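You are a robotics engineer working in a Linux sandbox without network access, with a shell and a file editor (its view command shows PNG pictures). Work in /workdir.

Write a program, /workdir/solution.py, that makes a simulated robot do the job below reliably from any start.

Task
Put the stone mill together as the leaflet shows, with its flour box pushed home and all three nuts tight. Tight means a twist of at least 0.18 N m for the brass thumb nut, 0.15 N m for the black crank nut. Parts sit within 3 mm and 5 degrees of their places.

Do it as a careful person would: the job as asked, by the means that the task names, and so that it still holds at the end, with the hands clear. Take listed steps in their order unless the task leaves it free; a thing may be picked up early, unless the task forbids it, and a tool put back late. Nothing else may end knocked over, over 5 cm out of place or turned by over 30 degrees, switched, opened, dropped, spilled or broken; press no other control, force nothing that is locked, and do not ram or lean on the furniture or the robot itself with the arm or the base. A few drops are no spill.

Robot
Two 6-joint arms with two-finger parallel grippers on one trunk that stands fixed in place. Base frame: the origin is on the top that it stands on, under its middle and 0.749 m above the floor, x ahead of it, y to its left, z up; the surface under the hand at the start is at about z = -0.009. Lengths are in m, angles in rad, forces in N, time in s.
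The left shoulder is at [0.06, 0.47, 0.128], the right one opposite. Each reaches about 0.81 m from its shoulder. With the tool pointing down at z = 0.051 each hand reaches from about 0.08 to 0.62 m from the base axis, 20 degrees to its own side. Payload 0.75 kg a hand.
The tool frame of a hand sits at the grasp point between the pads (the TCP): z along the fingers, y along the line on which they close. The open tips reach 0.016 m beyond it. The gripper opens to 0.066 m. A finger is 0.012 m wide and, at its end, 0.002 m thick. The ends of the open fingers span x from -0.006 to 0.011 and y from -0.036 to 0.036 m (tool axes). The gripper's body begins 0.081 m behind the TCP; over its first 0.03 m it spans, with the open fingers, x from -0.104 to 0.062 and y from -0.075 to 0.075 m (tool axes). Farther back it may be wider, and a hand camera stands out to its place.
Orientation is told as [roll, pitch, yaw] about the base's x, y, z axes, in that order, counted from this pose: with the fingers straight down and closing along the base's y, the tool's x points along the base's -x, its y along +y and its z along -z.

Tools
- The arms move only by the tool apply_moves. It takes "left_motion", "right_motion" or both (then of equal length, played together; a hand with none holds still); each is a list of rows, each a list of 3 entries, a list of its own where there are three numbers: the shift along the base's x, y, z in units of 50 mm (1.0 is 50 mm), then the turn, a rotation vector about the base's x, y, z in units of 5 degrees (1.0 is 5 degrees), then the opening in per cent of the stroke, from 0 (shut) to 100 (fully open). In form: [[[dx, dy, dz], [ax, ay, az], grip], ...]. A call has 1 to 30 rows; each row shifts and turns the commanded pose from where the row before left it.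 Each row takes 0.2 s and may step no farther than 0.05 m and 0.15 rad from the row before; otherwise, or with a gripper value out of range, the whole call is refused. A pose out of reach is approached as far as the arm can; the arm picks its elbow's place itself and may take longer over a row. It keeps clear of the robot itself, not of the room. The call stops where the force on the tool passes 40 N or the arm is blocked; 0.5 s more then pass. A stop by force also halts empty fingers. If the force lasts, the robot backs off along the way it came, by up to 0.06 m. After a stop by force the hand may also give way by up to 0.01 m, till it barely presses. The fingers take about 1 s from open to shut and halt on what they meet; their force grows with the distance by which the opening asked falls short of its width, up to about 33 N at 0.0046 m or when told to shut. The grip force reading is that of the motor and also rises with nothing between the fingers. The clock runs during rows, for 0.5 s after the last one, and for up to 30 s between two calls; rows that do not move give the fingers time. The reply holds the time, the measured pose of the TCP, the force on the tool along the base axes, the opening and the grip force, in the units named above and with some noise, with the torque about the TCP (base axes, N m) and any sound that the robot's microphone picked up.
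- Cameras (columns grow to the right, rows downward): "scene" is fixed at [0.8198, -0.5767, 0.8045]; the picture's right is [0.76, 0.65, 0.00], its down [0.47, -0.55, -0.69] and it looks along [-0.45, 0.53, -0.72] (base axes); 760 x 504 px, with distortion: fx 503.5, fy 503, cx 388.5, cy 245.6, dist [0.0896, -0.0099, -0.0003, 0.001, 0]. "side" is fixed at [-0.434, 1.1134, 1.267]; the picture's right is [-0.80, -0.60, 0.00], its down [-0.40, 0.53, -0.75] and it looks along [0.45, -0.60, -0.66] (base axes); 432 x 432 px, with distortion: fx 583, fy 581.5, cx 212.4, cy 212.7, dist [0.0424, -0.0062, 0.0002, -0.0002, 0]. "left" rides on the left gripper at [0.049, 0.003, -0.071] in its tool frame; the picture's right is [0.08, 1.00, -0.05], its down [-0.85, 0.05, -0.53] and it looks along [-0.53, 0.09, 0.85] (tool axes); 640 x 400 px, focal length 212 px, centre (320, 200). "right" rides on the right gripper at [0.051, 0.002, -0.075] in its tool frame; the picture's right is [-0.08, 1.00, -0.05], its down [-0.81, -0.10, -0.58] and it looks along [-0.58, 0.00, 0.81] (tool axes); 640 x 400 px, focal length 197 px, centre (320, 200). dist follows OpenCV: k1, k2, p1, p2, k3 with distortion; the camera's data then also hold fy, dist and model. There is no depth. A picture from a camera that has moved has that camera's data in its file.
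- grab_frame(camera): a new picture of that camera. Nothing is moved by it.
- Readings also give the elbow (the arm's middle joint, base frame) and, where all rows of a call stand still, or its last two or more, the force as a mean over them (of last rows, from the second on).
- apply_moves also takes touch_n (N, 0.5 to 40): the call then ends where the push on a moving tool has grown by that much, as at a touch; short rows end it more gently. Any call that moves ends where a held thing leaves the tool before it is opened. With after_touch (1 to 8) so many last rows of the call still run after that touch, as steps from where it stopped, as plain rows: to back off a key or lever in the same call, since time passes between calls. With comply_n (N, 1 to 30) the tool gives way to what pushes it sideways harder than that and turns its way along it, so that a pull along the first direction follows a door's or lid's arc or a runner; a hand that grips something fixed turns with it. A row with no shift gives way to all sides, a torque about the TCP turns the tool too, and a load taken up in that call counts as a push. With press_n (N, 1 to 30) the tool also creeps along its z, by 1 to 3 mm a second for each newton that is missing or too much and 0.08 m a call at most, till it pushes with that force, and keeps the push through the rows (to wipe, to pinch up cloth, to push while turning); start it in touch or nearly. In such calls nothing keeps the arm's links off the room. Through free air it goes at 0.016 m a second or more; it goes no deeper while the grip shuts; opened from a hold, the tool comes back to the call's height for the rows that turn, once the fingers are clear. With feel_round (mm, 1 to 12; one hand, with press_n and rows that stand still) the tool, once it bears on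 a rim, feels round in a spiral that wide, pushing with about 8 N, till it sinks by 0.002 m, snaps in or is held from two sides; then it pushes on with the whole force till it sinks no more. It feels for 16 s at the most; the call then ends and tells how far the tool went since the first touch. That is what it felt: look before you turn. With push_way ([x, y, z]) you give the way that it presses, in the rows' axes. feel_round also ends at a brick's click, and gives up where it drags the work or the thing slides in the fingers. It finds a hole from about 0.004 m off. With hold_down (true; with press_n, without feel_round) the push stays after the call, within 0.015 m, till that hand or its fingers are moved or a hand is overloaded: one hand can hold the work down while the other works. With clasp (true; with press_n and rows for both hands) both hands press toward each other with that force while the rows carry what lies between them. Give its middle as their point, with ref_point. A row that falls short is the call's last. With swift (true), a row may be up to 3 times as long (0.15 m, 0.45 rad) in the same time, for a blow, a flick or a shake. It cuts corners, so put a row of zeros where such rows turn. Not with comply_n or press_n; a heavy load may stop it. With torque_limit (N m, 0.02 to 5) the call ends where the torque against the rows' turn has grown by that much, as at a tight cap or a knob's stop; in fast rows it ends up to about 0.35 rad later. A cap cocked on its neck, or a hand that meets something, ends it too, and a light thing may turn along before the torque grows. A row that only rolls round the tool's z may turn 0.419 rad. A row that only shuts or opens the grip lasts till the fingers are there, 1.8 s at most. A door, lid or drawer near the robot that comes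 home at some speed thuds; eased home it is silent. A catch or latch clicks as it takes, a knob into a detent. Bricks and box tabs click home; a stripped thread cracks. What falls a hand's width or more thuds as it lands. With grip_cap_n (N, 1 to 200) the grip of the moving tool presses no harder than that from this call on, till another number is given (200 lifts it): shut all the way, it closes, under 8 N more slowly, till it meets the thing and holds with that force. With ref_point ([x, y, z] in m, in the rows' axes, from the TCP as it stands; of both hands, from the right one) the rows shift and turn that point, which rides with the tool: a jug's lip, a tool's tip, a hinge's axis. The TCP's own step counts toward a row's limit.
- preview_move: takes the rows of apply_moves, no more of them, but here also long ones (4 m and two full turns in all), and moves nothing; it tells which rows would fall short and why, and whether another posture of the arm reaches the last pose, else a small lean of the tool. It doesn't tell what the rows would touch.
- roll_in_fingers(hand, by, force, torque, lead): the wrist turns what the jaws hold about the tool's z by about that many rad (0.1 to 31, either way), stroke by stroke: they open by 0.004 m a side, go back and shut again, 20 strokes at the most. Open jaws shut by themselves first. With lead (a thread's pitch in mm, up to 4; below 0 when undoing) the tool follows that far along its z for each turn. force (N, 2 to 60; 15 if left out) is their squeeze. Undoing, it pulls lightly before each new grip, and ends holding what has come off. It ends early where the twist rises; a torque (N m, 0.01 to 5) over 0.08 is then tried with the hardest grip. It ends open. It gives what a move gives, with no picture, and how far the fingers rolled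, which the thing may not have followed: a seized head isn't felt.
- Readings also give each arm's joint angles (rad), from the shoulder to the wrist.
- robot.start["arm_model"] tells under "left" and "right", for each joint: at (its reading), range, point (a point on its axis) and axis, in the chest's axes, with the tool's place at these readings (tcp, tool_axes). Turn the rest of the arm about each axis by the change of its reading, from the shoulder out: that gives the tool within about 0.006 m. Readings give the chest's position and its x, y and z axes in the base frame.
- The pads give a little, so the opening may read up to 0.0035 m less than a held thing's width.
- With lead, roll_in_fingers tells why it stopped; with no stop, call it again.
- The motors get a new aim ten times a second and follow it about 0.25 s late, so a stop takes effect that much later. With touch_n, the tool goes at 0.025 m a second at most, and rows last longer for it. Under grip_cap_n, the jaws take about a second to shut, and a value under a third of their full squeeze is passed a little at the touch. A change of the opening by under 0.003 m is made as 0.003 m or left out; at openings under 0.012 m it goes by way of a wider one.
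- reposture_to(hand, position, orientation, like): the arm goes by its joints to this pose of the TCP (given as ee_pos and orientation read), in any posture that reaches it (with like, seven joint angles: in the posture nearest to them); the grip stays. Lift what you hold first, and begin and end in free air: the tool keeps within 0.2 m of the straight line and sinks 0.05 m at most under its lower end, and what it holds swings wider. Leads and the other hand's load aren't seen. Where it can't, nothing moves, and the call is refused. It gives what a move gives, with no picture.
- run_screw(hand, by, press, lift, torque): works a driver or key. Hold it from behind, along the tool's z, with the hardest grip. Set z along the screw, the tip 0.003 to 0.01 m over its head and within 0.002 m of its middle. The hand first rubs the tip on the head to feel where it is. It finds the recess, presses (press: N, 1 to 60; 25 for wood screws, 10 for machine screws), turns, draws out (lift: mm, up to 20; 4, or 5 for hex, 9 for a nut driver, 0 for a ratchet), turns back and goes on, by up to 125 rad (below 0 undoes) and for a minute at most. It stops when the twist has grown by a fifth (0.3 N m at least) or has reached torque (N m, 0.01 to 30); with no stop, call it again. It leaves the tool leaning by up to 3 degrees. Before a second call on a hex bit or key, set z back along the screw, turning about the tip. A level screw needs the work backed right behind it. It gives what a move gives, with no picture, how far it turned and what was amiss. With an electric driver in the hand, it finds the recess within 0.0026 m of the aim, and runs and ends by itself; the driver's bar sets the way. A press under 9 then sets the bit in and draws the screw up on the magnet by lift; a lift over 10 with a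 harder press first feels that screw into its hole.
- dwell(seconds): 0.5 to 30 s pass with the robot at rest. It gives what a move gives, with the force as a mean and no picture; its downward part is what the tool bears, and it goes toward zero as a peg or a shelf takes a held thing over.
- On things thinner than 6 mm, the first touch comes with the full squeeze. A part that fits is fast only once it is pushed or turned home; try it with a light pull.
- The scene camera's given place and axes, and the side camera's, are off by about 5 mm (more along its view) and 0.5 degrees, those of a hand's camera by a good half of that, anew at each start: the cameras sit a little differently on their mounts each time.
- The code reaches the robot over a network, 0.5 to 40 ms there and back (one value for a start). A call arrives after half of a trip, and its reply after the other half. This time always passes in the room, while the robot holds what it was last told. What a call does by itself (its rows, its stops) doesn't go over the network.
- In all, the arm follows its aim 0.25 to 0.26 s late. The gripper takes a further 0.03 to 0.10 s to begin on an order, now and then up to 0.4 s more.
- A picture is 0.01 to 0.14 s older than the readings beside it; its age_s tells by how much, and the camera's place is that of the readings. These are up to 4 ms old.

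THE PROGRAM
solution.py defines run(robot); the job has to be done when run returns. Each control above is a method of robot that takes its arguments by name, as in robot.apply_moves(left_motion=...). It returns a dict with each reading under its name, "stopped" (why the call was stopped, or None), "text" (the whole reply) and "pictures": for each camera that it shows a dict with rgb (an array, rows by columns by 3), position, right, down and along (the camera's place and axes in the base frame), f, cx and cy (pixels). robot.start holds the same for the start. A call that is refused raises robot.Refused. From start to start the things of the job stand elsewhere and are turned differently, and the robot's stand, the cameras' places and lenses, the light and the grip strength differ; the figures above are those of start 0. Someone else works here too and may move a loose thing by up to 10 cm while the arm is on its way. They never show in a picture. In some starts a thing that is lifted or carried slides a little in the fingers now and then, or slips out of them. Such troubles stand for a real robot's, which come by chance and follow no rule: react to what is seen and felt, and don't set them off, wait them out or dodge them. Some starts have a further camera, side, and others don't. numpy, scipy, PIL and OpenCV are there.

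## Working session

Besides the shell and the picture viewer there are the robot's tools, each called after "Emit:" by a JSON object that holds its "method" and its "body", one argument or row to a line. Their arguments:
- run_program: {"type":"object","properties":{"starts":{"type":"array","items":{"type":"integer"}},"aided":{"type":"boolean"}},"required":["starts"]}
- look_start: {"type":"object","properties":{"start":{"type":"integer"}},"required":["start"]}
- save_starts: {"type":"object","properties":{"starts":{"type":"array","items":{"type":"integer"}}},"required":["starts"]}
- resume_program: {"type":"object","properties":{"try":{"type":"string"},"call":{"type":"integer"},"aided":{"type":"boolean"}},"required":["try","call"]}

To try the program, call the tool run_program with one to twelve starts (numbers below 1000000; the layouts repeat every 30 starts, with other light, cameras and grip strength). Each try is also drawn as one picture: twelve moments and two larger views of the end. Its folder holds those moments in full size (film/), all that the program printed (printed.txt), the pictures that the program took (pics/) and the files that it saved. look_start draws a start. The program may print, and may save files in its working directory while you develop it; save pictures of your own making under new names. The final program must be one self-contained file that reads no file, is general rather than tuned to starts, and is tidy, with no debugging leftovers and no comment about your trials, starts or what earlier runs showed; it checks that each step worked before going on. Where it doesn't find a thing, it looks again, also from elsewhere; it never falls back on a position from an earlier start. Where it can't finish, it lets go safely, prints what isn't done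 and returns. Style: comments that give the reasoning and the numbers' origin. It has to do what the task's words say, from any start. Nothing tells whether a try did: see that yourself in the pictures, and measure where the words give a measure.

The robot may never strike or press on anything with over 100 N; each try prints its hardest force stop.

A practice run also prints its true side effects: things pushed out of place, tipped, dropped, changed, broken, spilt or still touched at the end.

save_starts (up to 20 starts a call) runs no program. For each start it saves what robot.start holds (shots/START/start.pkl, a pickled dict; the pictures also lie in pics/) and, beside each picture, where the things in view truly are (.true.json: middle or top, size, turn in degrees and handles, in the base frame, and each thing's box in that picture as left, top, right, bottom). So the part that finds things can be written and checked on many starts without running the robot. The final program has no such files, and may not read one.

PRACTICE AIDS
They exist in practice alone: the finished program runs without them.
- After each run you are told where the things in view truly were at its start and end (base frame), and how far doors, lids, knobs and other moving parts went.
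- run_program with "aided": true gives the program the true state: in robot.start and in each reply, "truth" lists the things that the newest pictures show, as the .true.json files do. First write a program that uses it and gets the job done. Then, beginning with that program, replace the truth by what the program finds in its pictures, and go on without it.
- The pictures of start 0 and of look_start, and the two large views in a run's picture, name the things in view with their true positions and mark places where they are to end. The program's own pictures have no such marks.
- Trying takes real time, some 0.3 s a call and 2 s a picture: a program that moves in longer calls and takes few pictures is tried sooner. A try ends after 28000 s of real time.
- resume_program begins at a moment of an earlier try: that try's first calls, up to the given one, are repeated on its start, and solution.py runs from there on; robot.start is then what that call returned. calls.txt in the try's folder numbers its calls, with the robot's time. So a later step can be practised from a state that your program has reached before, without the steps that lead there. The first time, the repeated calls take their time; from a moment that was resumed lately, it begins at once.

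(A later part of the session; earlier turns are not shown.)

```bash
cd /workdir && ls -la . src dev && wc -l src/*.py dev/*.py && cat dev/build.sh
```

```text
.:
total 124
drwxr-xr-x  9 agent agent  4096 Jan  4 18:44 .
drwxr-xr-x 22 root  root   4096 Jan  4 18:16 ..
drwxr-xr-x  2 agent agent  4096 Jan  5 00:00 dev
drwxr-xr-x  2 agent agent  4096 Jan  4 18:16 pics
drwxr-xr-x 41 agent agent  4096 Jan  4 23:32 runs
drwxr-xr-x 40 agent agent  4096 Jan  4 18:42 shots
-rw-r--r--  1 agent agent 89140 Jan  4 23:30 solution.py
drwxr-xr-x  2 agent agent  4096 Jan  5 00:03 src
drwxr-xr-x  3 agent agent  4096 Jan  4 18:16 start0
drwxr-xr-x  2 agent agent  4096 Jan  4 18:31 view

dev:
total 1540
drwxr-xr-x 2 agent agent    4096 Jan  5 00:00 .
drwxr-xr-x 9 agent agent    4096 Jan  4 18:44 ..
-rwxr-xr-x 1 agent agent     213 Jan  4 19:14 build.sh
-rw-r--r-- 1 agent agent    1231 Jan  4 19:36 closeups.py
-rw-r--r-- 1 agent agent    1396 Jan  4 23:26 cover.py
-rw-r--r-- 1 agent agent    1389 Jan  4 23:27 cover2.py
-rw-r--r-- 1 agent agent    2228 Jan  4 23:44 det.py
-rw-r--r-- 1 agent agent     829 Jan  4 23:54 det2.py
-rw-r--r-- 1 agent agent     471 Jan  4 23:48 det3.py
-rw-r--r-- 1 agent agent    1443 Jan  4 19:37 dims.pkl
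-rw-r--r-- 1 agent agent     312 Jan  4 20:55 ed.py
-rw-r--r-- 1 agent agent    1901 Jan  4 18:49 errmodel.py
-rw-r--r-- 1 agent agent    1502 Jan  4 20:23 errmodel2.py
-rw-r--r-- 1 agent agent    1328 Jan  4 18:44 fitbase.py
-rw-r--r-- 1 agent agent    1644 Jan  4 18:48 fitbase2.py
-rw-r--r-- 1 agent agent    1711 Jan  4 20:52 fitbase3.py
-rw-r--r-- 1 agent agent    1397 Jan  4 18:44 fitfing.py
-rw-r--r-- 1 agent agent    1707 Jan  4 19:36 fitparts.py
-rw-r--r-- 1 agent agent    1250 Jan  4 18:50 grip.py
-rw-r--r-- 1 agent agent    1373 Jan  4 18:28 head0.py
-rw-r--r-- 1 agent agent    9403 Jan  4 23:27 hooks.py
-rw-r--r-- 1 agent agent    1104 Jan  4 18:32 kin.py
-rw-r--r-- 1 agent agent     319 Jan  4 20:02 leadplot.py
-rw-r--r-- 1 agent agent    8510 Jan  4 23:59 lib.py
-rw-r--r-- 1 agent agent    4982 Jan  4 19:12 mills.pkl
-rw-r--r-- 1 agent agent    1221 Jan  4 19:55 mock.py
-rw-r--r-- 1 agent agent    1116 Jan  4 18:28 mont.py
-rw-r--r-- 1 agent agent  290218 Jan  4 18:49 obs6.pkl
-rwxr-xr-x 1 agent agent     295 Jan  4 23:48 par.sh
-rw-r--r-- 1 agent agent 1036923 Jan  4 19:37 partobs.pkl
-rw-r--r-- 1 agent agent    1860 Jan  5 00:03 plantest.py
-rw-r--r-- 1 agent agent     730 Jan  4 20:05 play.py
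-rw-r--r-- 1 agent agent     604 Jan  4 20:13 play2.py
-rw-r--r-- 1 agent agent    4283 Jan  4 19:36 shapes.py
-rw-r--r-- 1 agent agent    1246 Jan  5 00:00 spottest.py
-rw-r--r-- 1 agent agent     731 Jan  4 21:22 stiff.py
-rw-r--r-- 1 agent agent     498 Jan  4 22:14 stroketest.py
-rw-r--r-- 1 agent agent     707 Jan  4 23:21 t.py
-rw-r--r-- 1 agent agent     447 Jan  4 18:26 tab.py
-rw-r--r-- 1 agent agent   41056 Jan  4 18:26 tab.txt
-rw-r--r-- 1 agent agent     435 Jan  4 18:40 truth.py
-rw-r--r-- 1 agent agent     828 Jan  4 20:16 x_noise.py
-rw-r--r-- 1 agent agent     951 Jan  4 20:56 x_one.py
-rw-r--r-- 1 agent agent    1287 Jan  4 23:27 x_survey.py
-rw-r--r-- 1 agent agent    3084 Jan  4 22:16 x_two.py
-rw-r--r-- 1 agent agent    2220 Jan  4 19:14 x_views.py

src:
total 140
drwxr-xr-x 2 agent agent  4096 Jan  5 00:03 .
drwxr-xr-x 9 agent agent  4096 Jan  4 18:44 ..
-rw-r--r-- 1 agent agent  9664 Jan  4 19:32 a_geometry.py
-rw-r--r-- 1 agent agent  7055 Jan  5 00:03 b_parts.py
-rw-r--r-- 1 agent agent 12137 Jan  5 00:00 c_vision.py
-rw-r--r-- 1 agent agent 16493 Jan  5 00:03 d_arm.py
-rw-r--r-- 1 agent agent  9157 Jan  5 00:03 e_bench.py
-rw-r--r-- 1 agent agent  8513 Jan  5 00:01 f_mill.py
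-rw-r--r-- 1 agent agent 12130 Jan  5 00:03 g_survey.py
-rw-r--r-- 1 agent agent  6669 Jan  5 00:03 h_plans.py
-rw-r--r-- 1 agent agent  6977 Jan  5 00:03 i_hands.py
-rw-r--r-- 1 agent agent  7084 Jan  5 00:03 j_fit.py
-rw-r--r-- 1 agent agent  2449 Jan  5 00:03 k_box.py
-rw-r--r-- 1 agent agent  6958 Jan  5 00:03 l_nuts.py
-rw-r--r-- 1 agent agent  6825 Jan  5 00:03 m_job.py
   236 src/a_geometry.py
   122 src/b_parts.py
   223 src/c_vision.py
   328 src/d_arm.py
   167 src/e_bench.py
   156 src/f_mill.py
   199 src/g_survey.py
   120 src/h_plans.py
   127 src/i_hands.py
   140 src/j_fit.py
    58 src/k_box.py
   131 src/l_nuts.py
   148 src/m_job.py
    23 dev/closeups.py
    24 dev/cover.py
    22 dev/cover2.py
    42 dev/det.py
     8 dev/det2.py
     7 dev/det3.py
     4 dev/ed.py
    31 dev/errmodel.py
    21 dev/errmodel2.py
    19 dev/fitbase.py
    23 dev/fitbase2.py
    25 dev/fitbase3.py
    24 dev/fitfing.py
    22 dev/fitparts.py
    20 dev/grip.py
    27 dev/head0.py
   156 dev/hooks.py
    25 dev/kin.py
     5 dev/leadplot.py
   144 dev/lib.py
    21 dev/mock.py
    18 dev/mont.py
    27 dev/plantest.py
    12 dev/play.py
    12 dev/play2.py
    50 dev/shapes.py
    16 dev/spottest.py
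    14 dev/stiff.py
     9 dev/stroketest.py
    14 dev/t.py
    10 dev/tab.py
    10 dev/truth.py
    11 dev/x_noise.py
    16 dev/x_one.py
    17 dev/x_survey.py
    41 dev/x_two.py
    35 dev/x_views.py
  3160 total
#!/bin/bash
# build.sh [dev file]: without argument the final program
cd /workdir
if [ -z "$1" ]; then cat src/*.py > solution.py; else cat src/*.py dev/hooks.py "$@" > solution.py; fi
python -c "import solution"
```

```bash
cd /workdir && cat src/a_geometry.py src/b_parts.py
```

```text
import contextlib
import functools
import itertools

import cv2
import numpy as np
from scipy import ndimage
from scipy.optimize import least_squares, linear_sum_assignment
from scipy.spatial.transform import Rotation

MM = 0.001
DEG = np.pi / 180
UP = np.array([0.0, 0.0, 1.0])


# ======================================================================================
# Poses (4 x 4 matrices) and solids
# ======================================================================================

def make_pose(axes, origin):
    """This and the next four also work on stacks of poses."""
    pose = np.zeros(np.broadcast_shapes(np.shape(axes)[:-2], np.shape(origin)[:-1]) + (4, 4))
    pose[..., :3, :3], pose[..., :3, 3], pose[..., 3, 3] = axes, origin, 1
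    return pose


def shift(x=0.0, y=0.0, z=0.0):
    return make_pose(np.eye(3), np.stack(np.broadcast_arrays(x, y, z), -1))


def turn(axis, angle):
    """Rotation about the x (0), y (1) or z (2) axis."""
    i, j = (axis + 1) % 3, (axis + 2) % 3
    pose = np.tile(np.eye(4), np.shape(angle) + (1, 1))
    pose[..., i, i] = pose[..., j, j] = np.cos(angle)
    pose[..., j, i], pose[..., i, j] = np.sin(angle), -np.sin(angle)
    return pose


def inverse(pose):
    axes = np.swapaxes(pose[..., :3, :3], -1, -2)
    return make_pose(axes, -(axes @ pose[..., :3, 3:])[..., 0])


def apply(pose, points):
    origin = pose[..., None, :3, 3] if np.ndim(points) > 1 else pose[..., :3, 3]
    return np.asarray(points) @ np.swapaxes(pose[..., :3, :3], -1, -2) + origin


def combinations(*choices):
    """Flat arrays that hold every combination of the choices."""
    return [values.ravel() for values in np.meshgrid(*choices, indexing="ij")]


def nudged(pose, step):
    """The pose shifted by step[:3] and turned about its own origin by step[3:] (base axes)."""
    axes = cv2.Rodrigues(np.array(step[3:], float))[0] @ pose[:3, :3]
    return make_pose(axes, pose[:3, 3] + step[:3])


def step_between(start, end):
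    """The step for which nudged(start, step) is end."""
    rotation = Rotation.from_matrix(end[:3, :3] @ start[:3, :3].T).as_rotvec()
    return np.r_[end[:3, 3] - start[:3, 3], rotation]


def heading(pose):
    return np.arctan2(pose[..., 1, 0] - pose[..., 0, 1], pose[..., 0, 0] + pose[..., 1, 1])


def lean(pose):
    return np.arccos(np.clip(pose[..., 2, 2], -1, 1))


def wrap(angle, period=2 * np.pi):
    return (angle + period / 2) % period - period / 2


def norm(vectors):
    return np.linalg.norm(vectors, axis=-1)


def unit(vectors):
    return vectors / np.maximum(norm(vectors), 1e-12)[..., None]


def outline(circles, sides):
    """Corners of the convex outline round circles (x, y, r), listed anticlockwise."""
    circles = np.array(circles, float)
    if len(circles) == 1:
        arcs = [np.arange(sides) * 2 * np.pi / sides]
    else:
        gap = np.roll(circles, -1, 0) - circles
        leave = np.arctan2(gap[:, 1], gap[:, 0]) - np.arccos(-gap[:, 2] / norm(gap[:, :2]))
        spans = (leave - np.roll(leave, 1)) % (2 * np.pi)
        arcs = [np.linspace(end - span, end, 2 + int(span * sides / 7) if r else 1)
                for end, span, r in zip(leave, spans, circles[:, 2])]
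    return np.vstack([[x, y] + r * np.c_[np.cos(a), np.sin(a)]
                      for (x, y, r), a in zip(circles, arcs)])


def disc(radius, x=0.0, y=0.0):
    return [(x, y, radius)]


def oblong(x0, x1, y0, y1, r=0.0):
    return [(x1 - r, y0 + r, r), (x1 - r, y1 - r, r), (x0 + r, y1 - r, r), (x0 + r, y0 + r, r)]


def square(half, r=0.0):
    return oblong(-half, half, -half, half, r)


class Prism:
    """A convex piece between an outline at z0 and the same (or a top) outline at z1."""

    def __init__(self, circles, z0, z1, top=None, sides=24, frame=np.eye(4)):
        low, high = outline(circles, sides), outline(top or circles, sides)
        n = len(low)
        self.corners = apply(frame, np.r_[np.c_[low, [z0] * n], np.c_[high, [z1] * n]])
        low, high = self.corners[:n], self.corners[n:]
        walls = unit(np.cross(np.roll(low, -1, 0) - low, high - low))
        self.normals = np.vstack([walls, -frame[:3, 2], frame[:3, 2]])
        self.offsets = np.sum(self.normals * np.vstack([low, low[0], high[0]]), 1)
        self.middle = self.corners.mean(0)
        self.radius = norm(self.corners - self.middle).max()
        i, j = np.arange(n), (np.arange(n) + 1) % n
        # One row an edge: its two corners, then its two faces.
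        self.edges = np.vstack([np.c_[i, j, i, [n] * n], np.c_[i + n, j + n, i, [n + 1] * n],
                                np.c_[j, j + n, i, j]])

    def distance(self, points):
        """Below 0 inside. Outside: to the farthest face's plane, then along it to the face."""
        heights = points @ self.normals.T - self.offsets
        face, height = heights.argmax(-1), heights.max(-1)
        cosines = self.normals @ self.normals.T
        sines = np.sqrt(np.maximum(1 - cosines ** 2, 1e-4))
        aside = ((heights - height[..., None] * cosines[face]) / sines[face]).max(-1)
        return np.where(height > 0, np.hypot(height, aside), height)

    def crossing(self, eye, rays):
        """Where the rays enter and leave the piece, as shares of their length."""
        slope = rays @ self.normals.T
        share = (self.offsets - self.normals @ eye) / np.where(slope == 0, 1e-12, slope)
        return (np.where(slope < 0, share, 0).max(1).clip(0, None),
                np.where(slope >= 0, share, 1).min(1).clip(None, 1))


def rod(radius, z0, z1, x=0.0, y=0.0, top=None, **options):
    """An upright cylinder, or a cone if its top has another radius."""
    options.setdefault("sides", 16 if radius < 9 else 24 if radius < 20 else 40)
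    return Prism(disc(radius, x, y), z0, z1, top=top and disc(top, x, y), **options)


class Shape:
    """Convex pieces less convex holes, in mm, with points along all edges that can show."""

    def __init__(self, pieces, holes=(), spacing=1.0):
        self.pieces, self.holes = list(pieces), list(holes)
        self.corners = np.vstack([piece.corners for piece in self.pieces])
        self.low, self.high = self.corners.min(0), self.corners.max(0)
        self.middle = (self.low + self.high) / 2
        self.radius = norm(self.corners - self.middle).max()
        rows = []
        for prism in self.pieces + self.holes:
            a, b = prism.corners[prism.edges[:, 0]], prism.corners[prism.edges[:, 1]]
            count = np.ceil(norm(b - a) / spacing).astype(int).clip(1, None)
            k = np.repeat(np.arange(len(a)), count)
            share = np.concatenate([(np.arange(c) + 0.5) / c for c in count])[:, None]
            rows.append(np.hstack([a[k] + share * (b - a)[k], (b - a)[k] / count[k, None],
                                   prism.normals[prism.edges[k, 2]],
                                   prism.normals[prism.edges[k, 3]]]))
        rows = np.vstack(rows)
        rows = rows[np.abs(self.distance(rows[:, :3])) < 0.05]
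        # A small ring round an edge lies half inside the solid where the surface is smooth;
        # such an edge shows only as an outline. Clearly more or less than half is a crease.
        across = np.cross(unit(rows[:, 3:6]), rows[:, 6:9])
        inside = sum(self.distance(rows[:, :3] + 0.3 * (np.cos(a) * across
                                                        + np.sin(a) * rows[:, 6:9])) < 0
                     for a in (np.arange(12) + 0.5) * np.pi / 6)
        keep = (inside > 0) & (inside < 12)
        self.points, self.tangents, self.face_a, self.face_b = np.hsplit(rows[keep], 4)
        self.crease = np.abs(inside[keep] - 6) >= 2

    def distance(self, points):
        distance = np.min([piece.distance(points) for piece in self.pieces], 0)
        for hole in self.holes:
            distance = np.maximum(distance, -hole.distance(points))
        return distance

    def hides(self, eye, points):
        """Which points have more than 0.7 mm of this solid between them and the eye."""
        rays = points - eye
        hidden = np.zeros(len(points), bool)
        for piece in self.pieces:
            near = np.flatnonzero(~hidden & (norm(np.cross(unit(rays), piece.middle - eye))
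                                             < piece.radius))
            enter, leave = piece.crossing(eye, rays[near])
            near, enter, leave = (values[leave > enter] for values in (near, enter, leave))
            if len(near):
                solid = leave - enter
                for hole in self.holes:
                    start, end = hole.crossing(eye, rays[near])
                    solid -= (np.minimum(end, leave) - np.maximum(start, enter)).clip(0, None)
                hidden[near] = solid * norm(rays[near]) > 0.7
        return hidden


class Body:
    """A shape at a pose; scale is the thing's size over the shape's."""

    def __init__(self, name, shape, pose, scale=1.0):
        self.name, self.shape, self.pose, self.scale = name, shape, pose, scale

    def at(self, pose):
        return Body(self.name, self.shape, pose, self.scale)

    def to_world(self, points):
        return apply(self.pose, np.asarray(points) * self.scale * MM)

    def to_shape(self, points):
        return (points - self.pose[:3, 3]) @ self.pose[:3, :3] / (self.scale * MM)

    @property
    def middle(self):
        return self.to_world(self.shape.middle)

    @property
    def radius(self):
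        return self.shape.radius * self.scale * MM

    def distance(self, points):
        return self.shape.distance(self.to_shape(points)) * self.scale * MM

    def hides(self, eye, points):
        return self.shape.hides(self.to_shape(eye), self.to_shape(points))


# ======================================================================================
# The mill's parts and the leaflet's order
# ======================================================================================
# Sizes are in mm, measured by fitting these solids to close pictures. A mill is some percent
# larger or smaller as a whole; that scale is measured on its base.

MAST = Shape([rod(52, -10, 25), rod(25, 25, 900)], spacing=100)
ARM_FOOT = Shape([Prism(oblong(-180, 100, -100, 100), -10, 12), rod(70, 12, 75), rod(55, 75, 165)], spacing=100)
LEAFLET = Shape([Prism(oblong(-210, 210, -96, 96), 0, 265, top=oblong(-210, 210, 48, 96))],
                spacing=20)  # with its stand
SHEET_FRAME = shift(0, -95, 1.4) @ turn(0, 61.1 * DEG)
SHEET = Shape([Prism(oblong(-210, 210, 0, 300), -2, 0, frame=SHEET_FRAME)], spacing=4)


def bore(radius, z0, z1, x=0.0, y=0.0, top=None):
    return rod(radius, z0 - 0.01, z1 + 0.01, x, y, top)


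def pair(make, radius, z0, z1, y):
    return [make(radius, z0, z1, 0, -y), make(radius, z0, z1, 0, y)]


# The mill's frame: under the middle of the base, the studs along y, the box's opening at -x.
FRONT, DECK, STUD, STUD_TIP = -49.5, 65.5, 56.0, 171.5
BASE = Shape([Prism(oblong(-52.2, 57.1, -76.1, 76.1, 4.5), 49.7, DECK, sides=12),
              Prism(oblong(-55.2, 59.9, -100, 100, 8.3), 0, 7.5, sides=16),
              Prism(oblong(FRONT, 54.8, -73.9, 73.9), 7.5, 49.7),
              *pair(rod, 3.95, DECK, 169.5, STUD), *pair(rod, 3.1, 169.5, STUD_TIP, STUD),
              *pair(rod, 2.65, DECK, DECK + 7, 20.1)],
             [bore(10.3, DECK - 12, DECK), Prism(oblong(FRONT - 0.01, 46, -41.5, 41.5), 7.5, 49.7)],
             spacing=1.5)
KNOB = shift(z=22) @ turn(1, -np.pi / 2)
SHAPES = {
    "box": Shape([Prism(oblong(0, 92, -40, 40), 0, 38.5), Prism(oblong(-8, 0, -47, 47), 0, 40),
                  rod(3, 8, 20, frame=KNOB), rod(8.7, 20, 30.3, frame=KNOB)],
                 [Prism(oblong(4.2, 87.8, -35.8, 35.8), 4.8, 38.51)], spacing=1.5),
    "bush": Shape([rod(10, 0, 22.1), rod(10, 22.1, 24, top=9.2)],
                  [bore(5.2, 3, 22.4), bore(5.2, 22.4, 24, top=6.8)]),
    "bed": Shape([rod(29, 0, 16)], [bore(10.55, 0, 16), *pair(bore, 3.25, 0, 16, 20)]),
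    "spindle": Shape([rod(4.9, 0, 22), Prism(square(5.2), 22, 43), rod(4.9, 43, 129),
                      Prism(square(3.35), 129, 141), rod(2.8, 141, 148.4)], spacing=0.7),
    "runner": Shape([rod(29, 0, 19)],
                    [Prism(square(5.6), -0.01, 19.01), *pair(bore, 3.65, 0, 19, 13.5)]),
    "casing": Shape([rod(39.8, 0, 44), Prism([(0, -STUD, 12), (0, STUD, 12)], 0, 44)],
                    [bore(33.1, 0, 44), *pair(bore, 4.65, 0, 44, STUD)]),
    "hopper": Shape([rod(37.2, 7.5, 43, top=42), rod(30.1, 0, 7.5)],
                    [bore(35.2, 21.3, 43, top=36.8), rod(16.9, 2.5, 21.3, top=35.2, sides=40),
                     rod(16.9, -0.01, 2.51, sides=40)]),
    "pillar": Shape([rod(10, 0, 44)], [bore(5.1, 0, 44)]),
    "bridge": Shape([Prism([(0, -STUD, 11.8), (0, 0, 14), (0, STUD, 11.8), (0, 0, 14)], 0, 10)],
                    [bore(5.75, 0, 10), *pair(bore, 4.85, 0, 10, STUD)]),
    "thumb nut": Shape([rod(12.7, 4, 15), rod(8.3, 0, 4)], [bore(4.2, 0, 15)]),
    "crank": Shape([Prism([(0, 0, 12), (78, 0, 9)], 0, 12), rod(5.85, 12, 31, 78, top=11.4, sides=24),
                    rod(11.4, 31, 46, 78, top=12), rod(12, 46, 52, 78, top=8)],
                   [Prism(square(3.7), -0.01, 12.01)]),
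    "crank nut": Shape([rod(12.5, 3.5, 15), rod(12.5, 15, 18.5, top=11), rod(7.5, 0, 3.5)],
                       [bore(3.2, 0, 12)]),
    "block": Shape([Prism(square(30, 4), 0, 26, sides=12)], [bore(5.6, 4, 26)], spacing=1.5),
}
# How many equal looks a part has in a full turn; 24 stands for round.
LOOKS = {"box": 1, "crank": 1, "bed": 2, "casing": 2, "bridge": 2, "runner": 2, "spindle": 4,
         "block": 4, "bush": 24, "hopper": 24, "pillar": 24, "thumb nut": 24, "crank nut": 24}
MATERIALS = {"pillar": 1, "crank nut": 1, "bridge": 2, "bed": 3, "runner": 3, "spindle": 3}
STONES = ("bed", "runner")
TURNING = ("spindle", "runner", "crank", "crank nut")


class Hold:
    """A way to hold a part: the pads' middle, the width between them, the turns of all that
    about an upright axis (at 0 the fingers close along the part's y), the leans of the wall
    held, and what it costs where the part hangs less steadily from it."""

    def __init__(self, point, width, turns=range(0, 180, 15), slants=(0,), cost=0.0, axis=0.0):
        self.point, self.width, self.turns, self.slants = point, width, turns, slants
        self.cost, self.axis = cost, axis


BY_KNOB = [Hold((-25, 0, 22), 17.4, [0], range(-45, 46, 15))]
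BY_HANDLE = [Hold((0, 0, 39), 23.5, [-15, 0, 15], axis=78)]
HOLDS = {
    "box": [Hold((0, 1.9, 33), 12.2, [90]), Hold((0, -89.9, 32), 4.2, [90], cost=2),
            *(Hold((x, y, 32), 4.2, [0], cost=1) for x in (30, 50) for y in (-37.9, 37.9))],
    "bush": [Hold((0, 0, 19), 20)],
    "bed": [Hold((0, 0, 9), 58)],
    "spindle": [Hold((0, 0, 115), 9.8)],
    "runner": [Hold((0, 0, 11), 58)],
    "casing": [Hold((0, 36.45, 39), 6.7, [90, 270]), Hold((51, 0, 30), 24, [90, 270], cost=1),
               Hold((0, 36.45, 39), 6.7, [65, 115, 245, 295], cost=0.3)],
    "hopper": [Hold((0, 38.4, 33), 4.6, range(0, 360, 15), [-6]),
               Hold((0, 38.9, 39), 5, range(0, 360, 15), [-6], cost=0.5)],
    "pillar": [Hold((0, 0, 35), 20)],
    "bridge": [Hold((0, 0, 7), 28, [90]), Hold((28, 0, 7), 25.8, [90, 270], cost=3)],
    "thumb nut": [Hold((0, 0, 10), 26)],
    "crank": [Hold((28, 0, 7.5), 22, [0])],
    "crank nut": [Hold((0, 0, 11), 25)],
}


class Seat:
    """A part's place in the mill's frame. Its gates are the heights at which its foot meets
    something that it has to slide over or into; those above the studs are on the spindle."""

    def __init__(self, name, place, gates, yaw=0.0):
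        self.name, self.place, self.gates, self.yaw = name, place, gates, yaw
        self.screwed = name.endswith("nut")
        self.rest = gates[0] - 2 if self.screwed else place[2]  # where it comes to lie by itself


FOOT = 56.5  # of the spindle
SEATS = [Seat("box", (FRONT, 0, 7.5), []), Seat("bush", (0, 0, DECK - 12), [DECK]),
         Seat("bed", (0, 0, DECK), [DECK + 12]), Seat("spindle", (0, 0, FOOT), [DECK + 12]),
         Seat("runner", (0, 0, DECK + 16), [FOOT + 148.4, FOOT + 141, FOOT + 129, FOOT + 43]),
         Seat("casing", (0, 0, DECK), [STUD_TIP, 158, DECK + 35]),
         Seat("hopper", (0, 0, DECK + 36.5), [DECK + 44]),
         *(Seat("pillar", (0, y, DECK + 44), [STUD_TIP]) for y in (-STUD, STUD)),
         Seat("bridge", (0, 0, DECK + 88), [FOOT + 148.4, FOOT + 141, FOOT + 129, STUD_TIP]),
         *(Seat("thumb nut", (0, y, DECK + 98), [STUD_TIP]) for y in (-STUD, STUD)),
         Seat("crank", (0, 0, FOOT + 129), [FOOT + 148.4, FOOT + 141], -np.pi / 2),
         Seat("crank nut", (0, 0, FOOT + 141), [FOOT + 148.4])]
LANE = Shape([Prism(oblong(FRONT - 150, FRONT, -58, 58), 0, 60)], spacing=100)
```

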